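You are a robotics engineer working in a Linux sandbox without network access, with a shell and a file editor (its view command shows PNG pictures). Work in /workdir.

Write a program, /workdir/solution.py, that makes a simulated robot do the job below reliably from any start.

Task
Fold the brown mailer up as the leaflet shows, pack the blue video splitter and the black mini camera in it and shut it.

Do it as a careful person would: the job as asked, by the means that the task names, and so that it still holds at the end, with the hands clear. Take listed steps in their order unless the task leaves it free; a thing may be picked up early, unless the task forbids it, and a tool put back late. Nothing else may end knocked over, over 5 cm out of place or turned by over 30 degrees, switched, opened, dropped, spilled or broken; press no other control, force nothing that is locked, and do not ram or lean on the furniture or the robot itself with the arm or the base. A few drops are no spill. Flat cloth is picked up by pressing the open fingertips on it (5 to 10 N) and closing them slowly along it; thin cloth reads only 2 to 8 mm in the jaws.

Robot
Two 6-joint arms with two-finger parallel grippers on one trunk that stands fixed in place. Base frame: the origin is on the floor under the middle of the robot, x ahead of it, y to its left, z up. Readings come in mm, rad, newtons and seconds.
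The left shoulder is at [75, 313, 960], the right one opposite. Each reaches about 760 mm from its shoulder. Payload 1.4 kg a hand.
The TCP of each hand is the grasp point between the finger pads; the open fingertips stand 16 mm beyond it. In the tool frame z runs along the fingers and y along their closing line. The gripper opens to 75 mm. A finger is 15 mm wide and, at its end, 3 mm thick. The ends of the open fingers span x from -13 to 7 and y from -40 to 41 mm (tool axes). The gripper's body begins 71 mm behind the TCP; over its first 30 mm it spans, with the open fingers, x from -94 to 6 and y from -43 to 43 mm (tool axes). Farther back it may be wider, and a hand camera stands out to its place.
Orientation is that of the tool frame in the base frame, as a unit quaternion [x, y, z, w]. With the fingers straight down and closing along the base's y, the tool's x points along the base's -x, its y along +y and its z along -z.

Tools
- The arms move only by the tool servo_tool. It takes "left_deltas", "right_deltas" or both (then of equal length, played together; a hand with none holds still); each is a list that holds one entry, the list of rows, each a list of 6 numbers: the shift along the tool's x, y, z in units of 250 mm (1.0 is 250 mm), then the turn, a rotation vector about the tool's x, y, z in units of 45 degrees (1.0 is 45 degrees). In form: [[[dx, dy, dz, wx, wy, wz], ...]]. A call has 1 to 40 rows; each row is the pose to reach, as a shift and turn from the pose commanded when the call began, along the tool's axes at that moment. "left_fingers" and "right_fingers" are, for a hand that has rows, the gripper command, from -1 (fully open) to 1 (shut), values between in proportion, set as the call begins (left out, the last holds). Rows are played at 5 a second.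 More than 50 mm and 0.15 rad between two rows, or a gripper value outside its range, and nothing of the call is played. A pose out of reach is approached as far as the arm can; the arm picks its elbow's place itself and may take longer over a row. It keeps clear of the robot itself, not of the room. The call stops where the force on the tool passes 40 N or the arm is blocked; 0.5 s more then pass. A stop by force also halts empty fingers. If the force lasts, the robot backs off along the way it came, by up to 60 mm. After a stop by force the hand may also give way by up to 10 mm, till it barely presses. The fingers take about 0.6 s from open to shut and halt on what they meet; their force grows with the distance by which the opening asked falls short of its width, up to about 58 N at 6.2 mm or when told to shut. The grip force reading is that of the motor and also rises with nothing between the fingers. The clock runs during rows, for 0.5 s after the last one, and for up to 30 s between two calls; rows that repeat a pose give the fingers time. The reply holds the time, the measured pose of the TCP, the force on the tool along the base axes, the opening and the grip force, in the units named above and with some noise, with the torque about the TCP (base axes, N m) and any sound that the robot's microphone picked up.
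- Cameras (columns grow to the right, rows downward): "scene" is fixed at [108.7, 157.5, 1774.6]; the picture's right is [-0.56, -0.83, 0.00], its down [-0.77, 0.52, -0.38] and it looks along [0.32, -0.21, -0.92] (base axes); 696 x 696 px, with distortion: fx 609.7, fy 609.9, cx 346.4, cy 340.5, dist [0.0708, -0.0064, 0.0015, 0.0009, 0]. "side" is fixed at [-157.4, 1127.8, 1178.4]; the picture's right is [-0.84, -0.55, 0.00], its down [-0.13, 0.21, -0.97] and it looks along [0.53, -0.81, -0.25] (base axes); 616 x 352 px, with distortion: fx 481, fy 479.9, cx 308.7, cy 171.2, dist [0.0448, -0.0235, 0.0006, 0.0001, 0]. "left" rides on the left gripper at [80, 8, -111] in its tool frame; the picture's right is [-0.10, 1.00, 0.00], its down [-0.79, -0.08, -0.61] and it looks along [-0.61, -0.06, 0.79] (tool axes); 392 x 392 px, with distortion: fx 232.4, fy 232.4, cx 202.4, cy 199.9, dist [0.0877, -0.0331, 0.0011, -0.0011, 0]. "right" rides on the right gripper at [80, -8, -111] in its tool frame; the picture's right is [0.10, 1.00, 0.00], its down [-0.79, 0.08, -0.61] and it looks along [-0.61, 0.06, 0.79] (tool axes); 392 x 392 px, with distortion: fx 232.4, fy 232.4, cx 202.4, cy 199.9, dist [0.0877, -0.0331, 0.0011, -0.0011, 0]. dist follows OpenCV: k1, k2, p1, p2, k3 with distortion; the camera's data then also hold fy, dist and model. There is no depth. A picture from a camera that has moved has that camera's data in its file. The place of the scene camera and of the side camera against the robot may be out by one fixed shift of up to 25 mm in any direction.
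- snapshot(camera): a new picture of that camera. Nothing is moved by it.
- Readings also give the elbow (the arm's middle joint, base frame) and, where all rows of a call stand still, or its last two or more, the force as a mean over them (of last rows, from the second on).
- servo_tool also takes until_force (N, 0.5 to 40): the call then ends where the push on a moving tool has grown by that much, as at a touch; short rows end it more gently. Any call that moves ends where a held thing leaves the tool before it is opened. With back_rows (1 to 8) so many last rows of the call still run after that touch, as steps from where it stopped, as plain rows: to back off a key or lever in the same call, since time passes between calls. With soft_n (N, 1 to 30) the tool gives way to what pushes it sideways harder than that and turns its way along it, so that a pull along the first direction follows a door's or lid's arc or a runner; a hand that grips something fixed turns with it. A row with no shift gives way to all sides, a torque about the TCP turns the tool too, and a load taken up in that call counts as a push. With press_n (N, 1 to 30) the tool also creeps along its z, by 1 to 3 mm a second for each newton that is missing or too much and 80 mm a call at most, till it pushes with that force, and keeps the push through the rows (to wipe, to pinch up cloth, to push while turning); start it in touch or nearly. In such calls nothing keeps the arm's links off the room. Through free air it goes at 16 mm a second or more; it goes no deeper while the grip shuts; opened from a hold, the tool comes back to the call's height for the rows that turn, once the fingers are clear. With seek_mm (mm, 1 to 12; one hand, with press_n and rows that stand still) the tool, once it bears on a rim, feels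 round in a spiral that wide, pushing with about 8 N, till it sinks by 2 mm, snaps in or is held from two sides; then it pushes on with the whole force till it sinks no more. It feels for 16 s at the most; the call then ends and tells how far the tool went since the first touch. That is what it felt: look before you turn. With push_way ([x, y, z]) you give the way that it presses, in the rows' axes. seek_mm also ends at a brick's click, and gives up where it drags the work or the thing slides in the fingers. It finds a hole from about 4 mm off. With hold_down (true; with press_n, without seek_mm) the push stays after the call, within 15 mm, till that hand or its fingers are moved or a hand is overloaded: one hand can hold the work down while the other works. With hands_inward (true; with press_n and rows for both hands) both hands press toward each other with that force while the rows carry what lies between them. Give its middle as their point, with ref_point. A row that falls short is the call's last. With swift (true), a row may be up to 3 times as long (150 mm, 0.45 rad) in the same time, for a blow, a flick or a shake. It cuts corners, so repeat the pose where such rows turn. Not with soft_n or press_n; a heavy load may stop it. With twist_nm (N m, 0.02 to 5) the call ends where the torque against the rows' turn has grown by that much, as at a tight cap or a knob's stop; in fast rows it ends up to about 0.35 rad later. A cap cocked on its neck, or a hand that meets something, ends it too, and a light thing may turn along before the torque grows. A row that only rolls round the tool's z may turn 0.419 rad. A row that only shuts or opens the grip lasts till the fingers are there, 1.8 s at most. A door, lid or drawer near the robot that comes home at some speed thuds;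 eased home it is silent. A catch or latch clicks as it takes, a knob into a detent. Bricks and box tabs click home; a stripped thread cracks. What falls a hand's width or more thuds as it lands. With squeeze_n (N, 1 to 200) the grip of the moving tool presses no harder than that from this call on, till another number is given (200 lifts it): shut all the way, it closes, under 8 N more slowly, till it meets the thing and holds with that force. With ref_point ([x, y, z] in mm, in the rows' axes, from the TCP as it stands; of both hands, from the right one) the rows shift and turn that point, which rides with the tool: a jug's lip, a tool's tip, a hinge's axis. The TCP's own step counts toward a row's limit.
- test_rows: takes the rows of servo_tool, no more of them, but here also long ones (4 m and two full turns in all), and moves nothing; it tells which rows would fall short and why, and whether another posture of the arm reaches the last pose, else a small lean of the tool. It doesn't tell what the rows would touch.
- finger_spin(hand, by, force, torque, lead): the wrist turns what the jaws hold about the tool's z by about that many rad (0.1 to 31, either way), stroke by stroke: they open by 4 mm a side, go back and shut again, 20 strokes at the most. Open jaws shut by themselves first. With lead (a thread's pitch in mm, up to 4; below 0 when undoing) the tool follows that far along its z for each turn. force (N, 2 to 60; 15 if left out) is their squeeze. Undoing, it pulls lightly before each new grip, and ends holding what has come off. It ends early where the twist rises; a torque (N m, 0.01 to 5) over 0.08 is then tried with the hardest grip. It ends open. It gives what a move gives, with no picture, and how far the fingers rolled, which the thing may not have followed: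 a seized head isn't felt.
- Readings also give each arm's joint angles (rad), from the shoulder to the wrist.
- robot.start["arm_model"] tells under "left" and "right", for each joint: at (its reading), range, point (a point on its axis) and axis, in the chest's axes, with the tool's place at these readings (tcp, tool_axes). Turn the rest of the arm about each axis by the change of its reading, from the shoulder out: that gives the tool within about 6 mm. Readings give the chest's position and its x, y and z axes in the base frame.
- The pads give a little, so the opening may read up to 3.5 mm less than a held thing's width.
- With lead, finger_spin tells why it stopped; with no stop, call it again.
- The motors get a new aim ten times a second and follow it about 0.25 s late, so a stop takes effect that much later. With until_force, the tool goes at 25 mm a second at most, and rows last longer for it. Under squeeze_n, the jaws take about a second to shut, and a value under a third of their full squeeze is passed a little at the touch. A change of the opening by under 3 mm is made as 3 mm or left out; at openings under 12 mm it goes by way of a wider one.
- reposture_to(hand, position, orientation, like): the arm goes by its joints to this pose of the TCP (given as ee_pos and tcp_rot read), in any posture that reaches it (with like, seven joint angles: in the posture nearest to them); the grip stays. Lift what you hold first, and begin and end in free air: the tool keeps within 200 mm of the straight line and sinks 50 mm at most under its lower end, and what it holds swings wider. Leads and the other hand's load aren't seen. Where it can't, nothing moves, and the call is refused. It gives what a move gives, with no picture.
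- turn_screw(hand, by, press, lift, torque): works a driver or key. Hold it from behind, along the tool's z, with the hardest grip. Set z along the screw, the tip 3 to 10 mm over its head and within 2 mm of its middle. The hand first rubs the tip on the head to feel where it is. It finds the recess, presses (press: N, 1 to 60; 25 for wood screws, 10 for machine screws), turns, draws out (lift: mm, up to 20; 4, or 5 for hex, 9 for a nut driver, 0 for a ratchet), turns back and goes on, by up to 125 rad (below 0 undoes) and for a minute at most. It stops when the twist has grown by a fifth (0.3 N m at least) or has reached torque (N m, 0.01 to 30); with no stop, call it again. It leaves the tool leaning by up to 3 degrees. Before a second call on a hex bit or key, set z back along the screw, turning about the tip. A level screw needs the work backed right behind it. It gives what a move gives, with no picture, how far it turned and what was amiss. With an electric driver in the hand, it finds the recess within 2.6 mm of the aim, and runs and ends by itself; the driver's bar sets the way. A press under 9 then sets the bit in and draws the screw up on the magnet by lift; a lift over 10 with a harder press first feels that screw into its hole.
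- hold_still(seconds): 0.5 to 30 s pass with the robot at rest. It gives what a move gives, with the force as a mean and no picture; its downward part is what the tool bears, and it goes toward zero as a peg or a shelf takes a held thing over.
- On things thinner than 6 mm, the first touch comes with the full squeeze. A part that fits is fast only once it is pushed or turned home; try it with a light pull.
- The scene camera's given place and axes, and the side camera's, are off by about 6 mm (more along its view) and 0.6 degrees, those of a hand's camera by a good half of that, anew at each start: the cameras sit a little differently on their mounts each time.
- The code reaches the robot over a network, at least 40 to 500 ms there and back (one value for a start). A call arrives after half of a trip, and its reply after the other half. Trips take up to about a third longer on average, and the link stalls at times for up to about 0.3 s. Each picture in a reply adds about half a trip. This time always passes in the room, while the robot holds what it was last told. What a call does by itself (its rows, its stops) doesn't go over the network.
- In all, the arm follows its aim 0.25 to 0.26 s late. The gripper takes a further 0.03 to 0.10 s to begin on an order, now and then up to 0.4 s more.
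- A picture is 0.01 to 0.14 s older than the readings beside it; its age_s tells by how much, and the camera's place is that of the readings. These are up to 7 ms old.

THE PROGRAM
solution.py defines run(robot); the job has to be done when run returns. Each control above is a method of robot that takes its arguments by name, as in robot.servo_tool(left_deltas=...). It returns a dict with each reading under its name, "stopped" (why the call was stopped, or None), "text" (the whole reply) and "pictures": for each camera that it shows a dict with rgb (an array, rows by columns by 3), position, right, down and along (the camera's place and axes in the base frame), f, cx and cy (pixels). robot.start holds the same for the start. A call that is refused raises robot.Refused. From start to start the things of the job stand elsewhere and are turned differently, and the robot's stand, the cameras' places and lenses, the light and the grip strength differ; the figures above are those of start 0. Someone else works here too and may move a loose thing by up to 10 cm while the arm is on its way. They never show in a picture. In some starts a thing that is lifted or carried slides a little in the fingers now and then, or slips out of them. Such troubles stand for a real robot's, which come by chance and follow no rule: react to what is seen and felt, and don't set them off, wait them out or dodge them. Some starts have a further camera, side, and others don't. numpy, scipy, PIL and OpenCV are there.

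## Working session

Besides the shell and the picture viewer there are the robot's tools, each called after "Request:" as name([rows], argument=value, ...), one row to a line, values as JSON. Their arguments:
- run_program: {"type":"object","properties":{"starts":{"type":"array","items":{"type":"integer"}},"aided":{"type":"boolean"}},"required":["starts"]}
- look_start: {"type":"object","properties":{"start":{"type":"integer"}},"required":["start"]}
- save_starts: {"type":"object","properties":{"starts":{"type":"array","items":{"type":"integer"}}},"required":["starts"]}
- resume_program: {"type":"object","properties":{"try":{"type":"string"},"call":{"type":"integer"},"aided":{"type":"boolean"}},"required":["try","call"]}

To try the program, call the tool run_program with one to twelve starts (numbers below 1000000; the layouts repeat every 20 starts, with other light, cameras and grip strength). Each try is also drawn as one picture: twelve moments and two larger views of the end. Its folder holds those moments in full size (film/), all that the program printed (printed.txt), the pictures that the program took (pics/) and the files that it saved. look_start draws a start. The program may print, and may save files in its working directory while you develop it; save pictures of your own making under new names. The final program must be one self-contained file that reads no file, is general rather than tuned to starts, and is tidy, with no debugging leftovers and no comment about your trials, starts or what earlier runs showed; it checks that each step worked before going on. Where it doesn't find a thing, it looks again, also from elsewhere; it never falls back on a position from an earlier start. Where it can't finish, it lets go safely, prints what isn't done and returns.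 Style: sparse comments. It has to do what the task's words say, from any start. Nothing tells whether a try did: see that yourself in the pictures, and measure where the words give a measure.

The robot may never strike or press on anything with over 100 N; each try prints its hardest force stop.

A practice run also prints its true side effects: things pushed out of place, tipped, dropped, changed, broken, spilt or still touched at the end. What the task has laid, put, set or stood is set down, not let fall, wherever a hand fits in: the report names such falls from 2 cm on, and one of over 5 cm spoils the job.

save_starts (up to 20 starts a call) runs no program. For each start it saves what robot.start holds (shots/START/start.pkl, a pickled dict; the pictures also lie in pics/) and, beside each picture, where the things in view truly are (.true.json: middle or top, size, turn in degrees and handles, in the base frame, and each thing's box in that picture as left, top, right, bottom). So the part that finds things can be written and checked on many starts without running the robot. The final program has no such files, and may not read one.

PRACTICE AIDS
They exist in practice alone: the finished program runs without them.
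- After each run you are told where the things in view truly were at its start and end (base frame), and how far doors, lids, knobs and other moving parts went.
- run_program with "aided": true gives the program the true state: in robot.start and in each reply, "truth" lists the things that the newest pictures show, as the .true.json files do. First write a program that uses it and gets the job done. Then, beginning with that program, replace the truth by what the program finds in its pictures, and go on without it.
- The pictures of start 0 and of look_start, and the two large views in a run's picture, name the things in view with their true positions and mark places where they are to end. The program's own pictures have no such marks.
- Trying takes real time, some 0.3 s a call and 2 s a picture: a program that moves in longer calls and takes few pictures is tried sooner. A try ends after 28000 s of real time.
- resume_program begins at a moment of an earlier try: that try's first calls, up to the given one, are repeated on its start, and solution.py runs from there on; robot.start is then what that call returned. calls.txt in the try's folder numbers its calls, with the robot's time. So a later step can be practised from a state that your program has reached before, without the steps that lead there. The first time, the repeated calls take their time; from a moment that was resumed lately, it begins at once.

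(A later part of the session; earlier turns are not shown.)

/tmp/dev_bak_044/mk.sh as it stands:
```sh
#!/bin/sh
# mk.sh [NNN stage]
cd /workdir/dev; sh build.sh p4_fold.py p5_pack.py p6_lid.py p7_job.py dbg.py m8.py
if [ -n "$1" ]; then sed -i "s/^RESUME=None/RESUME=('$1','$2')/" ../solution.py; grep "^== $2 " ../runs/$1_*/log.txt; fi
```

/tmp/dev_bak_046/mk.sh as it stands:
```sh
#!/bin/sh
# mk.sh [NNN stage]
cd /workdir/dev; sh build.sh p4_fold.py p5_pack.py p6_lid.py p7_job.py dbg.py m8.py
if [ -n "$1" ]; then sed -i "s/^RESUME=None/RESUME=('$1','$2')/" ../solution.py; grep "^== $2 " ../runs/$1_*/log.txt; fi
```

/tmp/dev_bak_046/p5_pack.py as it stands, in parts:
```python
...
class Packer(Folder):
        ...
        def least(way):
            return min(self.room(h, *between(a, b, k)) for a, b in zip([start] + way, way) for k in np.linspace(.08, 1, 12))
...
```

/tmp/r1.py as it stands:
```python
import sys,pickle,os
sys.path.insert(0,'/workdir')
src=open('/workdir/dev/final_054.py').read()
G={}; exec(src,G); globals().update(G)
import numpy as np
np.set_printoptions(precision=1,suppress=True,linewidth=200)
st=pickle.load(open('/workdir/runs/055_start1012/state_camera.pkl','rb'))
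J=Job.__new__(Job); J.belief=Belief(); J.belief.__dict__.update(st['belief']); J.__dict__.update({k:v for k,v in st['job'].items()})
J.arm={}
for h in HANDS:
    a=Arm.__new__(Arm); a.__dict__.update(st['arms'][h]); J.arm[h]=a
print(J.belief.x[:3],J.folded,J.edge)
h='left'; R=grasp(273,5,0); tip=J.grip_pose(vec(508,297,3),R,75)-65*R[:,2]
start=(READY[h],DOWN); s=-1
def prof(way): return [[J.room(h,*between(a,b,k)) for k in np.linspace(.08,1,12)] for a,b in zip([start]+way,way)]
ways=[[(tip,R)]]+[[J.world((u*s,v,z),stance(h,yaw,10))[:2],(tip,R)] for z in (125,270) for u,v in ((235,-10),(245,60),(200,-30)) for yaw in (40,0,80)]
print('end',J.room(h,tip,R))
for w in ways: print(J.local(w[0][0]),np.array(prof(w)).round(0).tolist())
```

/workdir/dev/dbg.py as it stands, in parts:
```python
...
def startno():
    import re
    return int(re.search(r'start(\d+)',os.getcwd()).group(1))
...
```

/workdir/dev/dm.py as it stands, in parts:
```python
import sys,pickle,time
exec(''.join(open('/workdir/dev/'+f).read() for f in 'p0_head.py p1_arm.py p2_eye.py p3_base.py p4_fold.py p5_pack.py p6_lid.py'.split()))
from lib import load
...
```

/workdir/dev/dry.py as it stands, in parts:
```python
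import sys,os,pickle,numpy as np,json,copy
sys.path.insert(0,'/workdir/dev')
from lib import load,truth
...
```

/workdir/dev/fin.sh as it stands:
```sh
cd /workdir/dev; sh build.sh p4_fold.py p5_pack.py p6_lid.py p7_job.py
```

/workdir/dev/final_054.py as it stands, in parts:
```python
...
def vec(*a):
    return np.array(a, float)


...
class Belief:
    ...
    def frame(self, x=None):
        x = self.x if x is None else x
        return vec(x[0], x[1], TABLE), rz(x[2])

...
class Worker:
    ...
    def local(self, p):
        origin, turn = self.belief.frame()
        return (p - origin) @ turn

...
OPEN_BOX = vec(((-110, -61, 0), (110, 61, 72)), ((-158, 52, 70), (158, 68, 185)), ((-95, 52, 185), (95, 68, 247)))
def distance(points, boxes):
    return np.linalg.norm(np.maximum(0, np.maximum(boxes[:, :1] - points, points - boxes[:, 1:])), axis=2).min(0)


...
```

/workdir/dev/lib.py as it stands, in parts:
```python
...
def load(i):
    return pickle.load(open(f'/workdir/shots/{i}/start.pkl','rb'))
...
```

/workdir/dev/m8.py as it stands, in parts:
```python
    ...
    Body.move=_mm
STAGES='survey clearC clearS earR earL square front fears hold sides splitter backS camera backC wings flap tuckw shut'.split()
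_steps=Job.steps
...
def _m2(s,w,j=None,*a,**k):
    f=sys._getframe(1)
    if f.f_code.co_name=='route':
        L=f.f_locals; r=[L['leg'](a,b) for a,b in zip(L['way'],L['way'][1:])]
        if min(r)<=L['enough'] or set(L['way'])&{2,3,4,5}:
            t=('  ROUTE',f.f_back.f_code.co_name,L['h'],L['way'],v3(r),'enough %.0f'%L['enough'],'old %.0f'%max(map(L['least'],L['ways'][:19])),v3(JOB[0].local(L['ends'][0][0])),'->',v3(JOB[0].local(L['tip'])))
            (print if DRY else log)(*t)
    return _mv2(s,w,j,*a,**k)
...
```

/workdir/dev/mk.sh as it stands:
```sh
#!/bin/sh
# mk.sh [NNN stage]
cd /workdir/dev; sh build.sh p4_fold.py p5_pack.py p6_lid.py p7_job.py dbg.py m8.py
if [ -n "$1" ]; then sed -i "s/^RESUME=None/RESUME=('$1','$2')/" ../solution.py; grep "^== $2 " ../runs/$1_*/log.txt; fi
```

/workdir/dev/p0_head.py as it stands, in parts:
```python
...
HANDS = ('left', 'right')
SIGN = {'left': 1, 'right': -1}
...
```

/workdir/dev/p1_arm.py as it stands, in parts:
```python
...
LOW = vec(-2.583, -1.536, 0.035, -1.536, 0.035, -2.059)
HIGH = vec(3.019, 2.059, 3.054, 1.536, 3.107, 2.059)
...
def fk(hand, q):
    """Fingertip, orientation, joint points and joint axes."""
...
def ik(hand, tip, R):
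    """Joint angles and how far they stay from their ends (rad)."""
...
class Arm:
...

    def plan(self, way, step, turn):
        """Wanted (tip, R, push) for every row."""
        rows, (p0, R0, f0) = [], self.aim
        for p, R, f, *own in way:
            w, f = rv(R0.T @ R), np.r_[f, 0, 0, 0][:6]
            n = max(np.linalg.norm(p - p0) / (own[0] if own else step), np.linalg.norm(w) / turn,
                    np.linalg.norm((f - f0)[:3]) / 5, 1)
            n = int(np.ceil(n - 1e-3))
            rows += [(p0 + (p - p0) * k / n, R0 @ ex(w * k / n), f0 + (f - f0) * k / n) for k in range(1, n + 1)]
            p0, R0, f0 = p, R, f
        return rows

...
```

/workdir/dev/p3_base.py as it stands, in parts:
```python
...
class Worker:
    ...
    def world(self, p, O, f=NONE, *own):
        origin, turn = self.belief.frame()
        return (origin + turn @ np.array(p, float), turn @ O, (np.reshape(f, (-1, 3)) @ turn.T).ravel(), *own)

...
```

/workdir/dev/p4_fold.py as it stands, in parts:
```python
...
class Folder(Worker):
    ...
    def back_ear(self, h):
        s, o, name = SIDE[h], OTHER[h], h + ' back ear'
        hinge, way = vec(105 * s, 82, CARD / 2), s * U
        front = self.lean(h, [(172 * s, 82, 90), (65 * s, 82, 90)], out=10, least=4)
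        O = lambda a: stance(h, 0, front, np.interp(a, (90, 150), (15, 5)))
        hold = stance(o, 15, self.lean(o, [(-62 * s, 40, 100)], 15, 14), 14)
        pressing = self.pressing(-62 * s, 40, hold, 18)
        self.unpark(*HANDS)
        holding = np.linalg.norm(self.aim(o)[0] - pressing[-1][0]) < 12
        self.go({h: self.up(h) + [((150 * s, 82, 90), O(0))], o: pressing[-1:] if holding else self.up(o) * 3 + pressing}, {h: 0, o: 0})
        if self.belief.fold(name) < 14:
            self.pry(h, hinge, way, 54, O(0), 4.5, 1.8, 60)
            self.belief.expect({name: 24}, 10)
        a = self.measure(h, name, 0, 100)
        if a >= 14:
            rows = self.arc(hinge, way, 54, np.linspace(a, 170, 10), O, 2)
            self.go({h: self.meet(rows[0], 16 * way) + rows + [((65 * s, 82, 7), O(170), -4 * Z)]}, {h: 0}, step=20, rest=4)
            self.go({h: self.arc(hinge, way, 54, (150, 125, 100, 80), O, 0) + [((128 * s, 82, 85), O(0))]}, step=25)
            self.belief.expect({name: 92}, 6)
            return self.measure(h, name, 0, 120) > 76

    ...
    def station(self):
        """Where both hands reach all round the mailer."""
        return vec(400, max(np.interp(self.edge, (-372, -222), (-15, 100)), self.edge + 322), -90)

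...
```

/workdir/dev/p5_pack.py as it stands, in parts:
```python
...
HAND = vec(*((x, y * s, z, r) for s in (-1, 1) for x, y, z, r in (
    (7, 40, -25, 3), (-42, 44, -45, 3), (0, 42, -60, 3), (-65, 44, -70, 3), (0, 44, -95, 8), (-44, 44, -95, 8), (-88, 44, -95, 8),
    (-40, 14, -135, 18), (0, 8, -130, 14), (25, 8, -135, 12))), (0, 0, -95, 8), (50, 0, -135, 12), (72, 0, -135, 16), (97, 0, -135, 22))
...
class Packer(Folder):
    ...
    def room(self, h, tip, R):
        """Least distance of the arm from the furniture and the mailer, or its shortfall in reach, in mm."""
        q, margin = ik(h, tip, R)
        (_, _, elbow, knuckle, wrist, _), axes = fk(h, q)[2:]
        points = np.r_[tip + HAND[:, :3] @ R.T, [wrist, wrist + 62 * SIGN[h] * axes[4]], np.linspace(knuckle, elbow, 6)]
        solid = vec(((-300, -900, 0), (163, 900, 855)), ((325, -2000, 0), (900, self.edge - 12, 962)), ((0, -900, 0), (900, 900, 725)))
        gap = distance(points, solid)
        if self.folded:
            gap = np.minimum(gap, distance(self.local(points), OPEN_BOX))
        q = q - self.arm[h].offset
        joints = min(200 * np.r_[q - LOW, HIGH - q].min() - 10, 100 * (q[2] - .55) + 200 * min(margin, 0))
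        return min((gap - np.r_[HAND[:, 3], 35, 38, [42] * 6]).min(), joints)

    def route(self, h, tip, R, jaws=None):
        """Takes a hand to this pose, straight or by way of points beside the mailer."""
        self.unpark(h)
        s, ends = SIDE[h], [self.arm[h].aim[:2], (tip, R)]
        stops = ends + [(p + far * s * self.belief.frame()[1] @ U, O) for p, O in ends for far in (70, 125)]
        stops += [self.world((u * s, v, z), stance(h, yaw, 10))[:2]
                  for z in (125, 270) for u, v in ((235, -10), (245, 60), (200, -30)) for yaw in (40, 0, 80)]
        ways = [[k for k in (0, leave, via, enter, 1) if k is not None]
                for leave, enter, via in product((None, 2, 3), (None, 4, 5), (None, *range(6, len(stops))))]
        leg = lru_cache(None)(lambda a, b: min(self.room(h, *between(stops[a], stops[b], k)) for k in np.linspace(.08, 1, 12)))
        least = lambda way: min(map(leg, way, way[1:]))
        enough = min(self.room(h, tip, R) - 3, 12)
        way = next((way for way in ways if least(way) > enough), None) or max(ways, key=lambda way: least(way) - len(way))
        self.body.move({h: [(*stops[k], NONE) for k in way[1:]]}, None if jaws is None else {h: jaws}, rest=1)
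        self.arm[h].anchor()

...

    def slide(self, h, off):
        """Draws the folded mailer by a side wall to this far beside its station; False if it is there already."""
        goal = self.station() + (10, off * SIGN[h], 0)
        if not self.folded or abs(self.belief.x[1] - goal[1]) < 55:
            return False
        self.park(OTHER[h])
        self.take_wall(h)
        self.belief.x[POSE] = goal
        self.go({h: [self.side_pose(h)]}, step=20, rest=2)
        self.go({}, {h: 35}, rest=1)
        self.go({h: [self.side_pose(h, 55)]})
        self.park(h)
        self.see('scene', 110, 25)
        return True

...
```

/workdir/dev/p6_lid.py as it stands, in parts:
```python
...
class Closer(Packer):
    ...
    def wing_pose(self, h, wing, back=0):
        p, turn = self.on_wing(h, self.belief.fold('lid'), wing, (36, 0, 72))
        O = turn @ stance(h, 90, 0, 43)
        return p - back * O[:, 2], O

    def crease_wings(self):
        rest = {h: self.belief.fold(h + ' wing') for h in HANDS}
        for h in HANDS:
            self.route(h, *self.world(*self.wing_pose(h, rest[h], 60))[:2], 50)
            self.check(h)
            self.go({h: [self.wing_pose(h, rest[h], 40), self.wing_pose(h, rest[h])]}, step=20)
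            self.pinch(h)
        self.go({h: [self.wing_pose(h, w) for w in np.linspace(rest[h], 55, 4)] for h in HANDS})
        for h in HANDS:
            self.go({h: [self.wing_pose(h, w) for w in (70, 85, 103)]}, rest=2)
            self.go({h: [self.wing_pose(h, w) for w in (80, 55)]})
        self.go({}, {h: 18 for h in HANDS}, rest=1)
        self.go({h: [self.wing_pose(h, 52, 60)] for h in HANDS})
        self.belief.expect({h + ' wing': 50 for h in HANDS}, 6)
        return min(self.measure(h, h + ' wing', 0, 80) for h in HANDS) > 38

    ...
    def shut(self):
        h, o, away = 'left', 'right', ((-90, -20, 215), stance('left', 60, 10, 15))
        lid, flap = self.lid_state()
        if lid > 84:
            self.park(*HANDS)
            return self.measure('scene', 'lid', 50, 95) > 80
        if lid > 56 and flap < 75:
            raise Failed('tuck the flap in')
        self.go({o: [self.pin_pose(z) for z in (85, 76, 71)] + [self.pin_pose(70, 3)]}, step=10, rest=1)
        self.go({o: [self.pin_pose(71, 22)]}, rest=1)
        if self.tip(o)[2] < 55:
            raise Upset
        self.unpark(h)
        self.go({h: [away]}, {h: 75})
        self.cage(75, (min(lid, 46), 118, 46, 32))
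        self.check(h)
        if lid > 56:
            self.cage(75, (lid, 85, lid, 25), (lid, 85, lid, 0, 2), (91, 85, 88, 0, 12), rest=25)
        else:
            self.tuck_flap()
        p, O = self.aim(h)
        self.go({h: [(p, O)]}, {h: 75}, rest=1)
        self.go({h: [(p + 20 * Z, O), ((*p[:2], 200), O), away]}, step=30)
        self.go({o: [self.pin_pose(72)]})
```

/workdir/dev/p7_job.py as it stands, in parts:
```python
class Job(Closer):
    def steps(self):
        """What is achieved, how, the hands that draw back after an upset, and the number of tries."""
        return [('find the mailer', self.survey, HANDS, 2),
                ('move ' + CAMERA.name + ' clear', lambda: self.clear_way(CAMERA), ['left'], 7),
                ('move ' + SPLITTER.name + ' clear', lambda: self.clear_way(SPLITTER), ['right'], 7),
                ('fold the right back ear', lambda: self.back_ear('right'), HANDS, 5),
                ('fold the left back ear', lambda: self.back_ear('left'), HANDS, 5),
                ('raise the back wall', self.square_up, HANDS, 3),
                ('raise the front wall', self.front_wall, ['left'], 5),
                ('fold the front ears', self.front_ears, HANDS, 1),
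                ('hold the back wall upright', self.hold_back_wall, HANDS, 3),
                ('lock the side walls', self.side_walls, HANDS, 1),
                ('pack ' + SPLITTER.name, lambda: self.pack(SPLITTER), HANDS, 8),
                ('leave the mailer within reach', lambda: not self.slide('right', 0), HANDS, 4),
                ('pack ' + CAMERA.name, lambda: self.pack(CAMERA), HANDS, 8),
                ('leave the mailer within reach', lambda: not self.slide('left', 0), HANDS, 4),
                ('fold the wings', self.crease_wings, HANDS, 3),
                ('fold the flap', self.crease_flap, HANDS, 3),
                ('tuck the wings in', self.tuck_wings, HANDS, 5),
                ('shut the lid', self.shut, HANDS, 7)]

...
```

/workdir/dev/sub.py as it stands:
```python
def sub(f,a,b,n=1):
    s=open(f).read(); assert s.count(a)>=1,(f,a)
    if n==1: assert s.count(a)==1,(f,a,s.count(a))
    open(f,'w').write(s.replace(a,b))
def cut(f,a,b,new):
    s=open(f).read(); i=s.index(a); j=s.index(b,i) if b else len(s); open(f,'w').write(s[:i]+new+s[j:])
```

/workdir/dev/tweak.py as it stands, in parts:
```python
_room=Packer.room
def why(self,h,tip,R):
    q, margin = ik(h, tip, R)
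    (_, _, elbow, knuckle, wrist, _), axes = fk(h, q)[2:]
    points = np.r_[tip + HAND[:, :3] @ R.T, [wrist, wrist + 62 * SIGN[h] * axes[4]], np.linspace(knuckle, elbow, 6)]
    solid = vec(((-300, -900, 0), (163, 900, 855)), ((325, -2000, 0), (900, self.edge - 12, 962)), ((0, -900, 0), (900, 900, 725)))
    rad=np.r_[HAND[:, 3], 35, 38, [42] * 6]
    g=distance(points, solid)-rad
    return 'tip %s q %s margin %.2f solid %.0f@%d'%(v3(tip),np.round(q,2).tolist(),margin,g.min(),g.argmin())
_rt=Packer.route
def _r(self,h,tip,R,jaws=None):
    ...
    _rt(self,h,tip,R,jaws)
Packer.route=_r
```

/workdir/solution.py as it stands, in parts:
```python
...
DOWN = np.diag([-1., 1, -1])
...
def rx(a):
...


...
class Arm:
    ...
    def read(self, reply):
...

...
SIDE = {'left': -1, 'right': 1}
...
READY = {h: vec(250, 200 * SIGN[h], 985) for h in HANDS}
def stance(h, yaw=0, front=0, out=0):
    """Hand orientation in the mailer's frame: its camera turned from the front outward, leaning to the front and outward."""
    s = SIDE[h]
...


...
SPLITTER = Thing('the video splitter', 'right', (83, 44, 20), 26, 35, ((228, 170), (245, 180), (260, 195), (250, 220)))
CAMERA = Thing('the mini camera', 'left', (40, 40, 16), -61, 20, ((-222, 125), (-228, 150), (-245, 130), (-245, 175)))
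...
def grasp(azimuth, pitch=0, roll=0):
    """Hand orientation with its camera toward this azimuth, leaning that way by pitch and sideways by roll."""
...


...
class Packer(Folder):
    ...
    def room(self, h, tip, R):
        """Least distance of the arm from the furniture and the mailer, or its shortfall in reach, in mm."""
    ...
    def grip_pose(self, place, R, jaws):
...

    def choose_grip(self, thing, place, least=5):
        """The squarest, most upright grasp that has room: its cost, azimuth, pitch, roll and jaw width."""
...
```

```bash
cd /workdir; for d in runs/04[3-9]_* runs/05[0-5]_*; do n=${d##*start}; l=$((n%20)); case $l in 0|2|10|12|14) [ -f $d/log.txt ] && grep -A14 '^== wings' $d/log.txt | grep -E "^(route|crease_win:5).*s R " | head -2 | sed -E "s/^/$(basename $d) /; s/ (lbe|lfe|liw|low|lwt|rbe|rfe|riw|row|rwt|bw|fw)=[0-9]+//g" | cut -c1-120;; esac; done; python3 - <<'E'
import json,glob
for s in (0,1):
    t=json.load(open(glob.glob(f'/workdir/shots/{s}/pics/*scene.true.json')[0]))
    for x in (t['things'] if isinstance(t,dict) else t):
        if 'cabinet' in x['name']: print(s,x)
E
```

```text
043_start300 route:11 #259 536s R 175,61,184 e1,-1,-1 F1,-4,-1 w50/0 l=-0 @399,102,-90
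043_start300 crease_win:5 #261 538s R 132,59,139 e-1,-2,-2 F0,-0,1 w50/0 l=-0 @399,102,-90
043_start302 route:11 #231 450s R 173,62,187 e-1,1,1 F1,-2,0 w50/0 l=-2 @403,105,-83
043_start302 crease_win:5 #233 452s R 130,61,143 e-3,-0,1 F0,-1,1 w50/0 l=-2 @403,105,-83
043_start310 route:11 #233 412s R 174,60,186 e0,-1,0 F1,-4,-1 w50/0 l=-0 @394,97,-87
043_start310 crease_win:5 #235 414s R 134,57,141 e1,-3,-0 F-0,2,0 w50/0 l=-0 @394,97,-87
044_start312 route:11 #223 402s R 173,62,187 e-1,0,2 F-0,-4,-0 w50/0 l=0 @387,104,-89
044_start312 crease_win:5 #225 403s R 133,60,141 e-0,-1,-0 F1,-1,1 w50/0 l=0 @387,104,-89
044_start320 route:11 #247 446s R 173,61,183 e-1,-1,-2 F0,-4,-0 w51/0 l=-0 @395,94,-89
044_start320 crease_win:5 #249 448s R 132,60,141 e-1,-0,-1 F1,0,1 w51/0 l=-0 @395,94,-89
044_start322 route:11 #257 448s R 177,65,187 e3,2,2 F-0,-6,-1 w50/0 l=-1 @409,102,-84
044_start322 crease_win:5 #259 450s R 132,61,143 e-1,-1,1 F-0,-2,0 w50/0 l=-1 @409,102,-84
049_start334 route:11 #291 529s R 175,62,183 e1,-0,-2 F0,-4,-1 w50/0 l=-0 @389,95,-91
049_start334 crease_win:5 #294 532s R 132,59,140 e-1,-1,-1 F2,-1,1 w50/0 l=-0 @389,95,-91
049_start340 route:11 #284 512s R 175,62,185 e1,-1,-0 F-1,-4,-1 w50/0 l=-1 @400,95,-88
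049_start340 crease_win:5 #287 516s R 133,60,141 e0,-1,-0 F1,1,1 w50/0 l=-1 @400,95,-88
049_start342 route:11 #282 508s R 174,64,188 e1,1,3 F1,-4,-0 w50/0 l=-1 @406,104,-84
049_start342 crease_win:5 #285 511s R 132,62,141 e-1,1,-0 F-1,4,1 w50/0 l=-1 @406,104,-84
050_start350 route:11 #275 464s R 175,63,184 e1,0,-1 F0,-2,0 w50/0 l=-1 @397,98,-88
050_start350 crease_win:5 #278 467s R 132,60,141 e-1,-1,-1 F0,0,2 w50/0 l=-1 @397,98,-88
050_start352 route:11 #257 435s R 175,63,185 e1,1,-0 F-0,-0,-1 w50/0 l=-0 @388,102,-88
050_start352 crease_win:5 #260 438s R 133,61,141 e-0,-0,-1 F0,-0,1 w50/0 l=-0 @388,101,-88
050_start360 route:11 #284 540s R 176,60,183 e2,-2,-3 F-0,-4,-1 w50/0 l=-1 @395,97,-90
050_start360 crease_win:5 #287 543s R 134,59,141 e1,-2,-0 F1,-0,2 w50/0 l=-1 @395,97,-90
051_start362 route:11 #330 662s R 175,66,187 e2,3,2 F1,-4,-1 w50/0 l=-1 @409,103,-88
051_start362 crease_win:5 #333 666s R 133,61,146 e0,-1,4 F1,-3,1 w50/0 l=-1 @409,103,-88
053_start414 route:11 #308 614s R 176,63,185 e2,1,-0 F1,-3,-1 w50/0 l=-1 @382,102,-92
053_start414 crease_win:5 #311 618s R 134,59,140 e1,-2,-2 F1,-1,2 w50/0 l=-1 @382,102,-92
053_start422 route:11 #322 560s R 175,65,187 e1,3,2 F1,-5,-1 w50/0 l=-1 @398,108,-84
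053_start422 crease_win:5 #325 563s R 132,62,143 e-1,1,1 F0,-0,2 w50/0 l=-1 @398,108,-84
055_start1032 route:11 #254 509s R 175,64,185 e1,0,-1 F1,-5,-1 w50/0 l=-1 @387,102,-88
055_start1032 crease_win:5 #257 513s R 132,61,141 e-1,-1,-0 F1,-1,2 w50/0 l=-1 @387,102,-88
055_start1052 route:11 #279 508s R 176,63,185 e2,0,-0 F-0,-3,-1 w50/0 l=-1 @394,99,-90
055_start1052 crease_win:5 #282 511s R 132,61,141 e-1,-1,-0 F0,-1,0 w50/0 l=-1 @394,99,-90
0 {'name': 'top tool cabinet drawer', 'centre': [551.0, -600.0, 872.0], 'handles': [[388.0, -600.0, 912.0]], 'moves': 'slides', 'axis': [-1.0, 0.0, 0.0], 'now': 0.0, 'shut_open': [0.0, 375.0], 'box': [448, 106, 706, 287]}
0 {'name': 'second tool cabinet drawer', 'centre': [551.0, -600.0, 779.0], 'handles': [[388.0, -600.0, 819.0]], 'moves': 'slides', 'axis': [-1.0, 0.0, 0.0], 'now': 0.0, 'shut_open': [0.0, 375.0], 'box': [441, 228, 583, 311]}
0 {'name': 'third tool cabinet drawer', 'centre': [551.0, -600.0, 685.0], 'handles': [[388.0, -600.0, 725.0]], 'moves': 'slides', 'axis': [-1.0, 0.0, 0.0], 'now': 0.0, 'shut_open': [0.0, 375.0], 'box': [434, 188, 659, 331]}
```

```bash
cd /workdir/dev; : > tweak.py; cat > /tmp/e2.py <<'E'
import sys; sys.path.insert(0,'/workdir/dev')
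from sub import *
f='p5_pack.py'
sub(f,"least(way) - len(way))","least(way) - 2 * len(way))")
sub(f,"""        q, margin = ik(h, tip, R)
        (_, _, elbow, knuckle, wrist, _), axes = fk(h, q)[2:]
""","""        (_, _, elbow, knuckle, wrist, _), axes = fk(h, ik(h, tip, R)[0])[2:]
""")
cut(f,"        q = q - self.arm[h].offset\n","    def route(","""        return min((gap - np.r_[HAND[:, 3], 35, 38, [42] * 6]).min(), self.arm[h].spare(tip, R))

""")
sub('p1_arm.py',"    def plan(self, way",'''    def spare(self, tip, R):
        """How far this pose lies within the arm's reach, roughly in mm."""
        q, margin = ik(self.hand, tip, R)
        q = q - self.offset
        return min(200 * np.r_[q - LOW, HIGH - q].min() - 10, 100 * (q[2] - .55) + 200 * min(margin, 0))

    def plan(self, way''')
sub(f,"""    def slide(self, h, off):
""","""    def slide(self, h, off, askew=False):
""")
sub(f,"""        goal = self.station() + (10, off * SIGN[h], 0)
        if not self.folded or abs(self.belief.x[1] - goal[1]) < 55:
""","""        goal = self.station() + (5, off * SIGN[h], .055 * self.station()[1])
        if not self.folded or abs(self.belief.x[1] - goal[1]) < 55 and not askew:
""")
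f='p6_lid.py'
sub(f,"""    def crease_wings(self):
""","""    def crease_wings(self):
        self.slide('left', 0, askew=any(self.arm[h].spare(*self.world(*self.wing_pose(h, 0, 45))[:2]) < 0 for h in HANDS))
""")
sub(f,"'lid', 50, 95) > 80","'lid', 30, 95) > 70")
f='p7_job.py'
sub(f,"""                ('leave the mailer within reach', lambda: not self.slide('left', 0), HANDS, 4),
""","")
sub(f,"self.crease_wings, HANDS, 3)","self.crease_wings, HANDS, 5)")
sub('m8.py',"camera backC wings","camera wings")
f='p4_fold.py'
sub(f,"np.linspace(a, 170, 10), O, 2)","np.linspace(a, 160, 10), O, 2)")
sub(f,"[((65 * s, 82, 7), O(170), -4 * Z)]","[((65 * s, 82, 7), O(170), -4 * Z, 3)]")
E
python3 /tmp/e2.py; sh mk.sh; for i in $(seq 0 19); do (python3 dry.py $i > /tmp/dry_$i.txt 2>&1 &) ; done; sleep 50; for i in $(seq 0 19); do grep -E "ROUTE|Error|Trace|start|Stopped" /tmp/dry_$i.txt; done; grep -c slide /tmp/dry_start*/log.txt | tr '\n' ' '
```

```text
  ROUTE park right [0, 13, 1] -14,17 enough 12 old -14 186,247,118 -> 306,-51,245
start 0 time 586 calls 266
start 1 time 559 calls 254
start 2 time 582 calls 266
start 3 time 532 calls 242
start 4 time 573 calls 261
start 5 time 558 calls 254
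start 6 time 583 calls 266
  ROUTE park right [0, 13, 1] 9,17 enough 12 old 9 121,337,122 -> 218,21,245
  ROUTE pick left [0, 15, 4, 1] 17,16,16 enough 12 old -9 -138,-160,245 -> -182,160,67
  ROUTE put left [0, 2, 15, 1] 16,24,37 enough 12 old -9 -182,160,67 -> -63,-33,117
start 7 time 564 calls 254
start 8 time 556 calls 254
start 9 time 560 calls 257
  ROUTE park right [0, 13, 1] -14,7 enough 12 old -14 183,263,121 -> 226,-63,245
start 10 time 560 calls 254
start 11 time 586 calls 269
  ROUTE put right [0, 7, 4, 1] 24,25,53 enough 12 old 10 250,135,67 -> 28,-34,118
start 12 time 558 calls 254
  ROUTE pick right [0, 16, 1] 18,-4 enough 12 old -4 185,-160,245 -> 258,213,69
  ROUTE put right [0, 16, 1] -3,40 enough 12 old -3 258,213,69 -> 26,-36,123
start 13 time 564 calls 257
start 14 time 558 calls 254
start 15 time 533 calls 242
start 16 time 557 calls 254
  ROUTE park right [0, 5, 1] -154,16 enough 12 old -160 219,170,123 -> 187,-154,245
start 17 time 586 calls 265
start 18 time 557 calls 254
  ROUTE park right [0, 13, 1] 7,17 enough 12 old 7 193,253,121 -> 277,-64,245
start 19 time 563 calls 254
/tmp/dry_start0/log.txt:0 /tmp/dry_start1/log.txt:0 /tmp/dry_start10/log.txt:0 /tmp/dry_start11/log.txt:0 /tmp/dry_start12/log.txt:0 /tmp/dry_start13/log.txt:0 /tmp/dry_start14/log.txt:0 /tmp/dry_start15/log.txt:0 /tmp/dry_start16/log.txt:0 /tmp/dry_start17/log.txt:0 /tmp/dry_start18/log.txt:0 /tmp/dry_start19/log.txt:0 /tmp/dry_start2/log.txt:0 /tmp/dry_start20/log.txt:0 /tmp/dry_start21/log.txt:0 /tmp/dry_start24/log.txt:0 /tmp/dry_start3/log.txt:0 /tmp/dry_start37/log.txt:0 /tmp/dry_start39/log.txt:0 /tmp/dry_start4/log.txt:0 /tmp/dry_start40/log.txt:0 /tmp/dry_start5/log.txt:0 /tmp/dry_start6/log.txt:0 /tmp/dry_start60/log.txt:0 /tmp/dry_start7/log.txt:0 /tmp/dry_start8/log.txt:0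 /tmp/dry_start9/log.txt:0 
```

```bash
cd /workdir/dev; sed -i "s/'lid', 30, 95) > 70/'lid', 50, 95) > 70/" p6_lid.py; sh fin.sh; cp ../solution.py /tmp/sol.py; cat > /tmp/r3.py <<'E'
import sys
exec(open('/tmp/r1.py').read().split("h='left'")[0].replace('/workdir/dev/final_054.py','/tmp/sol.py').replace('print(J.belief','(J.belief'))
thing={'c':CAMERA,'s':SPLITTER}[sys.argv[1]]; h=thing.hand; s=SIDE[h]; J.edge=float(sys.argv[2]); J.belief.x[:3]=J.station()+(10,0,0)
class B:
    def move(s,w,j=None,**k):
        L=sys._getframe(1).f_locals
        if 'leg' in L: s.r=L['least'](L['way']); s.way=L['way']
J.body=B(); J.unpark=lambda h:0
for a in J.arm.values(): a.anchor=lambda:0
rng=np.random.default_rng(int(sys.argv[3]))
for n in range(14):
    u,v=rng.uniform(130,300),rng.uniform(20,260); place=np.r_[J.world((u*s,v,0),DOWN)[0][:2],rng.uniform(0,180)]
    if place[1]<J.edge+40: continue
    cost,az,pitch,roll,jaws=J.choose_grip(thing,place)
    if cost>90: continue
    R=grasp(az,pitch,roll); tip=J.grip_pose(place,R,jaws)-65*R[:,2]
    J.arm[h].aim=(READY[h],DOWN,np.zeros(6)); J.route(h,tip,R); a=J.body.r; w=J.body.way
    J.arm[h].aim=(tip,R,np.zeros(6)); O=rx(22)@stance(h,90,0,min(pitch,thing.pitch)); J.route(h,*J.world((thing.berth,-34,118),O)[:2])
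    print(sys.argv[1],'%.0f u,v %.0f %.0f cost %.0f az %.0f pitch %d end %.0f in %.0f out %.0f'%(J.edge,u,v,cost,az%360,pitch,J.room(h,tip,R),a,J.body.r),w,J.body.way,flush=True)
E
nproc; (for t in c s; do for e in -222 -272 -372; do for k in 1 2 3; do echo $t $e $k$RANDOM; done; done; done) | xargs -P 8 -L1 python3 /tmp/r3.py > /tmp/r3.txt; wc -l /tmp/r3.txt; awk '$15<4||$17<4' /tmp/r3.txt | sort
```

```text
2
209 /tmp/r3.txt
s -222 u,v 253 186 cost 76 az 99 pitch 25 end 16 in -8 out -8 [0, 4, 1] [0, 2, 4, 1]
s -272 u,v 185 138 cost 82 az 99 pitch 5 end 11 in 3 out 3 [0, 21, 4, 1] [0, 2, 22, 1]
s -272 u,v 188 172 cost 35 az 103 pitch 5 end 18 in -8 out -7 [0, 4, 1] [0, 2, 13, 1]
s -272 u,v 271 96 cost 69 az 89 pitch 20 end 10 in -8 out -8 [0, 4, 1] [0, 2, 6, 1]
s -272 u,v 280 187 cost 49 az 104 pitch 30 end 17 in -8 out -8 [0, 4, 1] [0, 2, 1]
s -372 u,v 208 152 cost 5 az 112 pitch 5 end 16 in 1 out -1 [0, 4, 1] [0, 20, 1]
s -372 u,v 218 60 cost 35 az 77 pitch 5 end 23 in 7 out -4 [0, 3, 1] [0, 10, 4, 1]
s -372 u,v 224 221 cost 40 az 123 pitch 25 end 24 in -1 out -0 [0, 11, 4, 1] [0, 2, 20, 1]
s -372 u,v 237 205 cost 30 az 122 pitch 30 end 19 in -8 out -8 [0, 5, 1] [0, 3, 1]
s -372 u,v 277 121 cost 36 az 95 pitch 15 end 19 in -6 out -6 [0, 16, 1] [0, 16, 1]
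s -372 u,v 294 78 cost 58 az 84 pitch 20 end 19 in -8 out -8 [0, 16, 1] [0, 16, 1]
```

```bash
cd /workdir/dev; cat > /tmp/r4.py <<'E'
import sys
exec(open('/tmp/r1.py').read().split("h='left'")[0].replace('/workdir/dev/final_054.py','/tmp/sol.py').replace('print(J.belief','(J.belief'))
thing=SPLITTER; h='right'; s=1
def why(tip,R):
    (_, _, elbow, knuckle, wrist, _), axes = fk(h, ik(h,tip,R)[0])[2:]
    points = np.r_[tip + HAND[:, :3] @ R.T, [wrist, wrist + 62 * SIGN[h] * axes[4]], np.linspace(knuckle, elbow, 6)]
    solid = vec(((-300, -900, 0), (163, 900, 855)), ((325, -2000, 0), (900, J.edge - 12, 962)), ((0, -900, 0), (900, 900, 725)))
    rad=np.r_[HAND[:, 3], 35, 38, [42] * 6]
    g=distance(points, solid)-rad; b=distance(J.local(points),OPEN_BOX)-rad
    return '%.0f/%.0f/%.0f'%(g.min(),b.min(),J.arm[h].spare(tip,R))
for l in open('/tmp/r3.txt'):
    w=l.split()
    if w[0]=='s' and min(float(w[14]),float(w[16]))<4:
        J.edge=float(w[1]); J.belief.x[:3]=J.station()+(10,0,0); u,v,az,pitch=map(float,(w[3],w[4],w[8],w[10]))
        place=np.r_[J.world((u,v,0),DOWN)[0][:2],0]; R=grasp(az,pitch,0); tip=J.grip_pose(place,R,75)-65*R[:,2]
        print(l.strip()[:75]); T=J.belief.frame()[1]
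        for d in ((0,0,0),(70,0,0),(125,0,0),(0,0,70),(0,0,140),(0,0,200),(60,0,100),(60,-60,130),(90,-120,130)): print('  ',d,why(tip+T@vec(*d),R),end='')
        print()
E
python3 /tmp/r4.py
```

```text
s -222 u,v 253 186 cost 76 az 99 pitch 25 end 16 in -8 out -8 [0, 4, 1] [0,
   (0, 0, 0) 17/62/-411   (70, 0, 0) -8/69/-199   (125, 0, 0) -17/82/-82   (0, 0, 70) 42/69/-554   (0, 0, 140) 68/77/-770   (0, 0, 200) 89/112/-1014   (60, 0, 100) 19/81/-452   (60, -60, 130) 34/41/-124   (90, -120, 130) 25/62/1
s -272 u,v 271 96 cost 69 az 89 pitch 20 end 10 in -8 out -8 [0, 4, 1] [0, 
   (0, 0, 0) 38/9/16   (70, 0, 0) -8/16/47   (125, 0, 0) -18/62/73   (0, 0, 70) 49/13/1   (0, 0, 140) 80/40/-110   (0, 0, 200) 116/95/-279   (60, 0, 100) 9/59/0   (60, -60, 130) 29/66/10   (90, -120, 130) 19/112/34
s -372 u,v 237 205 cost 30 az 122 pitch 30 end 19 in -8 out -8 [0, 5, 1] [0
   (0, 0, 0) 91/18/21   (70, 0, 0) 33/18/42   (125, 0, 0) -8/41/48   (0, 0, 70) 109/18/-37   (0, 0, 140) 127/24/-247   (0, 0, 200) 153/70/-484   (60, 0, 100) 61/38/-10   (60, -60, 130) 67/27/52   (90, -120, 130) 42/77/96
s -272 u,v 185 138 cost 82 az 99 pitch 5 end 11 in 3 out 3 [0, 21, 4, 1] [0
   (0, 0, 0) 75/22/6   (70, 0, 0) 5/30/33   (125, 0, 0) -8/42/41   (0, 0, 70) 67/29/-114   (0, 0, 140) 91/53/-336   (0, 0, 200) 110/92/-585   (60, 0, 100) 45/56/-85   (60, -60, 130) 64/62/-3   (90, -120, 130) 38/91/32
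s -372 u,v 224 221 cost 40 az 123 pitch 25 end 24 in -1 out -0 [0, 11, 4, 1
   (0, 0, 0) 95/37/-104   (70, 0, 0) 33/37/-4   (125, 0, 0) -8/53/8   (0, 0, 70) 108/37/-246   (0, 0, 140) 131/48/-462   (0, 0, 200) 148/92/-705   (60, 0, 100) 64/52/-231   (60, -60, 130) 71/31/20   (90, -120, 130) 45/69/74
s -272 u,v 280 187 cost 49 az 104 pitch 30 end 17 in -8 out -8 [0, 4, 1] [0
   (0, 0, 0) 40/53/-163   (70, 0, 0) -8/54/-2   (125, 0, 0) -18/80/20   (0, 0, 70) 60/53/-300   (0, 0, 140) 79/56/-510   (0, 0, 200) 101/90/-749   (60, 0, 100) 9/65/-229   (60, -60, 130) 29/48/-13   (90, -120, 130) 12/65/39
s -272 u,v 188 172 cost 35 az 103 pitch 5 end 18 in -8 out -7 [0, 4, 1] [0,
   (0, 0, 0) 38/54/-215   (70, 0, 0) 0/56/-88   (125, 0, 0) -8/67/-38   (0, 0, 70) 59/57/-364   (0, 0, 140) 82/77/-586   (0, 0, 200) 101/111/-835   (60, 0, 100) 40/77/-337   (60, -60, 130) 60/65/-46   (90, -120, 130) 34/84/20
s -372 u,v 208 152 cost 5 az 112 pitch 5 end 16 in 1 out -1 [0, 4, 1] [0, 2
   (0, 0, 0) 70/19/16   (70, 0, 0) 0/21/22   (125, 0, 0) -8/57/17   (0, 0, 70) 72/22/-73   (0, 0, 140) 109/73/-295   (0, 0, 200) 137/121/-544   (60, 0, 100) 40/67/-130   (60, -60, 130) 58/78/1   (90, -120, 130) 33/112/36
s -372 u,v 218 60 cost 35 az 77 pitch 5 end 23 in 7 out -4 [0, 3, 1] [0, 10
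   (0, 0, 0) 64/-2/12   (70, 0, 0) -6/4/47   (125, 0, 0) -15/52/74   (0, 0, 70) 66/4/12   (0, 0, 140) 105/61/4   (0, 0, 200) 143/107/-54   (60, 0, 100) 35/63/40   (60, -60, 130) 54/84/38   (90, -120, 130) 29/130/48
s -372 u,v 277 121 cost 36 az 95 pitch 15 end 19 in -6 out -6 [0, 16, 1] [0
   (0, 0, 0) 38/18/62   (70, 0, 0) -8/37/64   (125, 0, 0) -18/84/59   (0, 0, 70) 46/32/27   (0, 0, 140) 83/62/-50   (0, 0, 200) 122/114/-257   (60, 0, 100) 14/79/11   (60, -60, 130) 30/88/28   (90, -120, 130) 25/125/53
s -372 u,v 294 78 cost 58 az 84 pitch 20 end 19 in -8 out -8 [0, 16, 1] [0,
   (0, 0, 0) 35/5/42   (70, 0, 0) -8/32/76   (125, 0, 0) -18/83/85   (0, 0, 70) 46/26/37   (0, 0, 140) 77/49/-20   (0, 0, 200) 118/100/-128   (60, 0, 100) 6/65/27   (60, -60, 130) 28/88/32   (90, -120, 130) 15/124/53
```

```bash
cd /workdir/dev; cat > /tmp/e3.py <<'E'
import sys; sys.path.insert(0,'/workdir/dev')
from sub import *
f='p5_pack.py'
cut(f,"        stops = ends + [","        leg = lru","""        steps = vec((70, 0, 0), (125, 0, 0), (45, -10, 90), (65, -65, 130)) * (s, 1, 1) @ self.belief.frame()[1].T
        stops = ends + [(p + step, O) for p, O in ends for step in steps]
        stops += [self.world((u * s, v, z), stance(h, yaw, 10))[:2]
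                  for z in (125, 270) for u, v in ((235, -10), (245, 60), (200, -30)) for yaw in (40, 0, 80)]
        turnings = product((None, 2, 3, 4, 5), (None, 6, 7, 8, 9), (None, *range(10, len(stops))))
        ways = [[k for k in (0, leave, via, enter, 1) if k is not None] for leave, enter, via in turnings]
""")
sub('m8.py',"{2,3,4,5}","set(range(2,10))")
E
python3 /tmp/e3.py; sh fin.sh; cp ../solution.py /tmp/sol.py;  time ((for t in s; do for e in -222 -272 -372; do for k in 1 2 3 4 5 6; do echo $t $e $k$RANDOM; done; done; done) | xargs -P 2 -L1 python3 /tmp/r3.py > /tmp/r3.txt); wc -l /tmp/r3.txt; awk '$15<4||$17<4' /tmp/r3.txt | sort
```

```text
195 /tmp/r3.txt
s -222 u,v 172 97 cost 82 az 311 pitch 20 end 10 in -1 out -1 [0, 27, 1] [0, 27, 1]
s -222 u,v 186 113 cost 81 az 96 pitch 5 end 8 in -6 out -5 [0, 8, 1] [0, 2, 25, 1]
s -222 u,v 224 134 cost 55 az 97 pitch 5 end 14 in 2 out 3 [0, 21, 1] [0, 21, 1]
s -272 u,v 232 199 cost 41 az 117 pitch 10 end 17 in 1 out 1 [0, 20, 1] [0, 20, 1]
s -372 u,v 267 146 cost 31 az 106 pitch 10 end 19 in 3 out 3 [0, 9, 1] [0, 5, 1]
real	1m4.653s
user	1m59.132s
sys	0m1.203s
```

```bash
cd /workdir/dev; cat > tweak.py <<'E'
if startno()>=1100:
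    _sl=Packer.slide; ONCE=[1]
    def _sl2(self,h,off,askew=None):
        if askew is not None and ONCE: ONCE.pop(); askew=True
        return _sl(self,h,off,bool(askew))
    Packer.slide=_sl2
E
sh mk.sh; python3 dry.py 1100 | tail -8; grep -c "^slide" /tmp/dry_start1100/log.txt
```

```text
   grip the video splitter 634,-148,117 -> 78,131,42,6,64
  ROUTE park right [0, 17, 1] -14,17 enough 12 old -14 186,247,118 -> 306,-51,245
   lock:12 left platform 8
   lock:12 left platform 8
   grip the video splitter 595,-160,205 -> 49,205,15,-12,64
   grip the mini camera 575,345,155 -> 10,155,10,0,75
The mailer is packed and shut.
start 1100 time 602 calls 275
0
```

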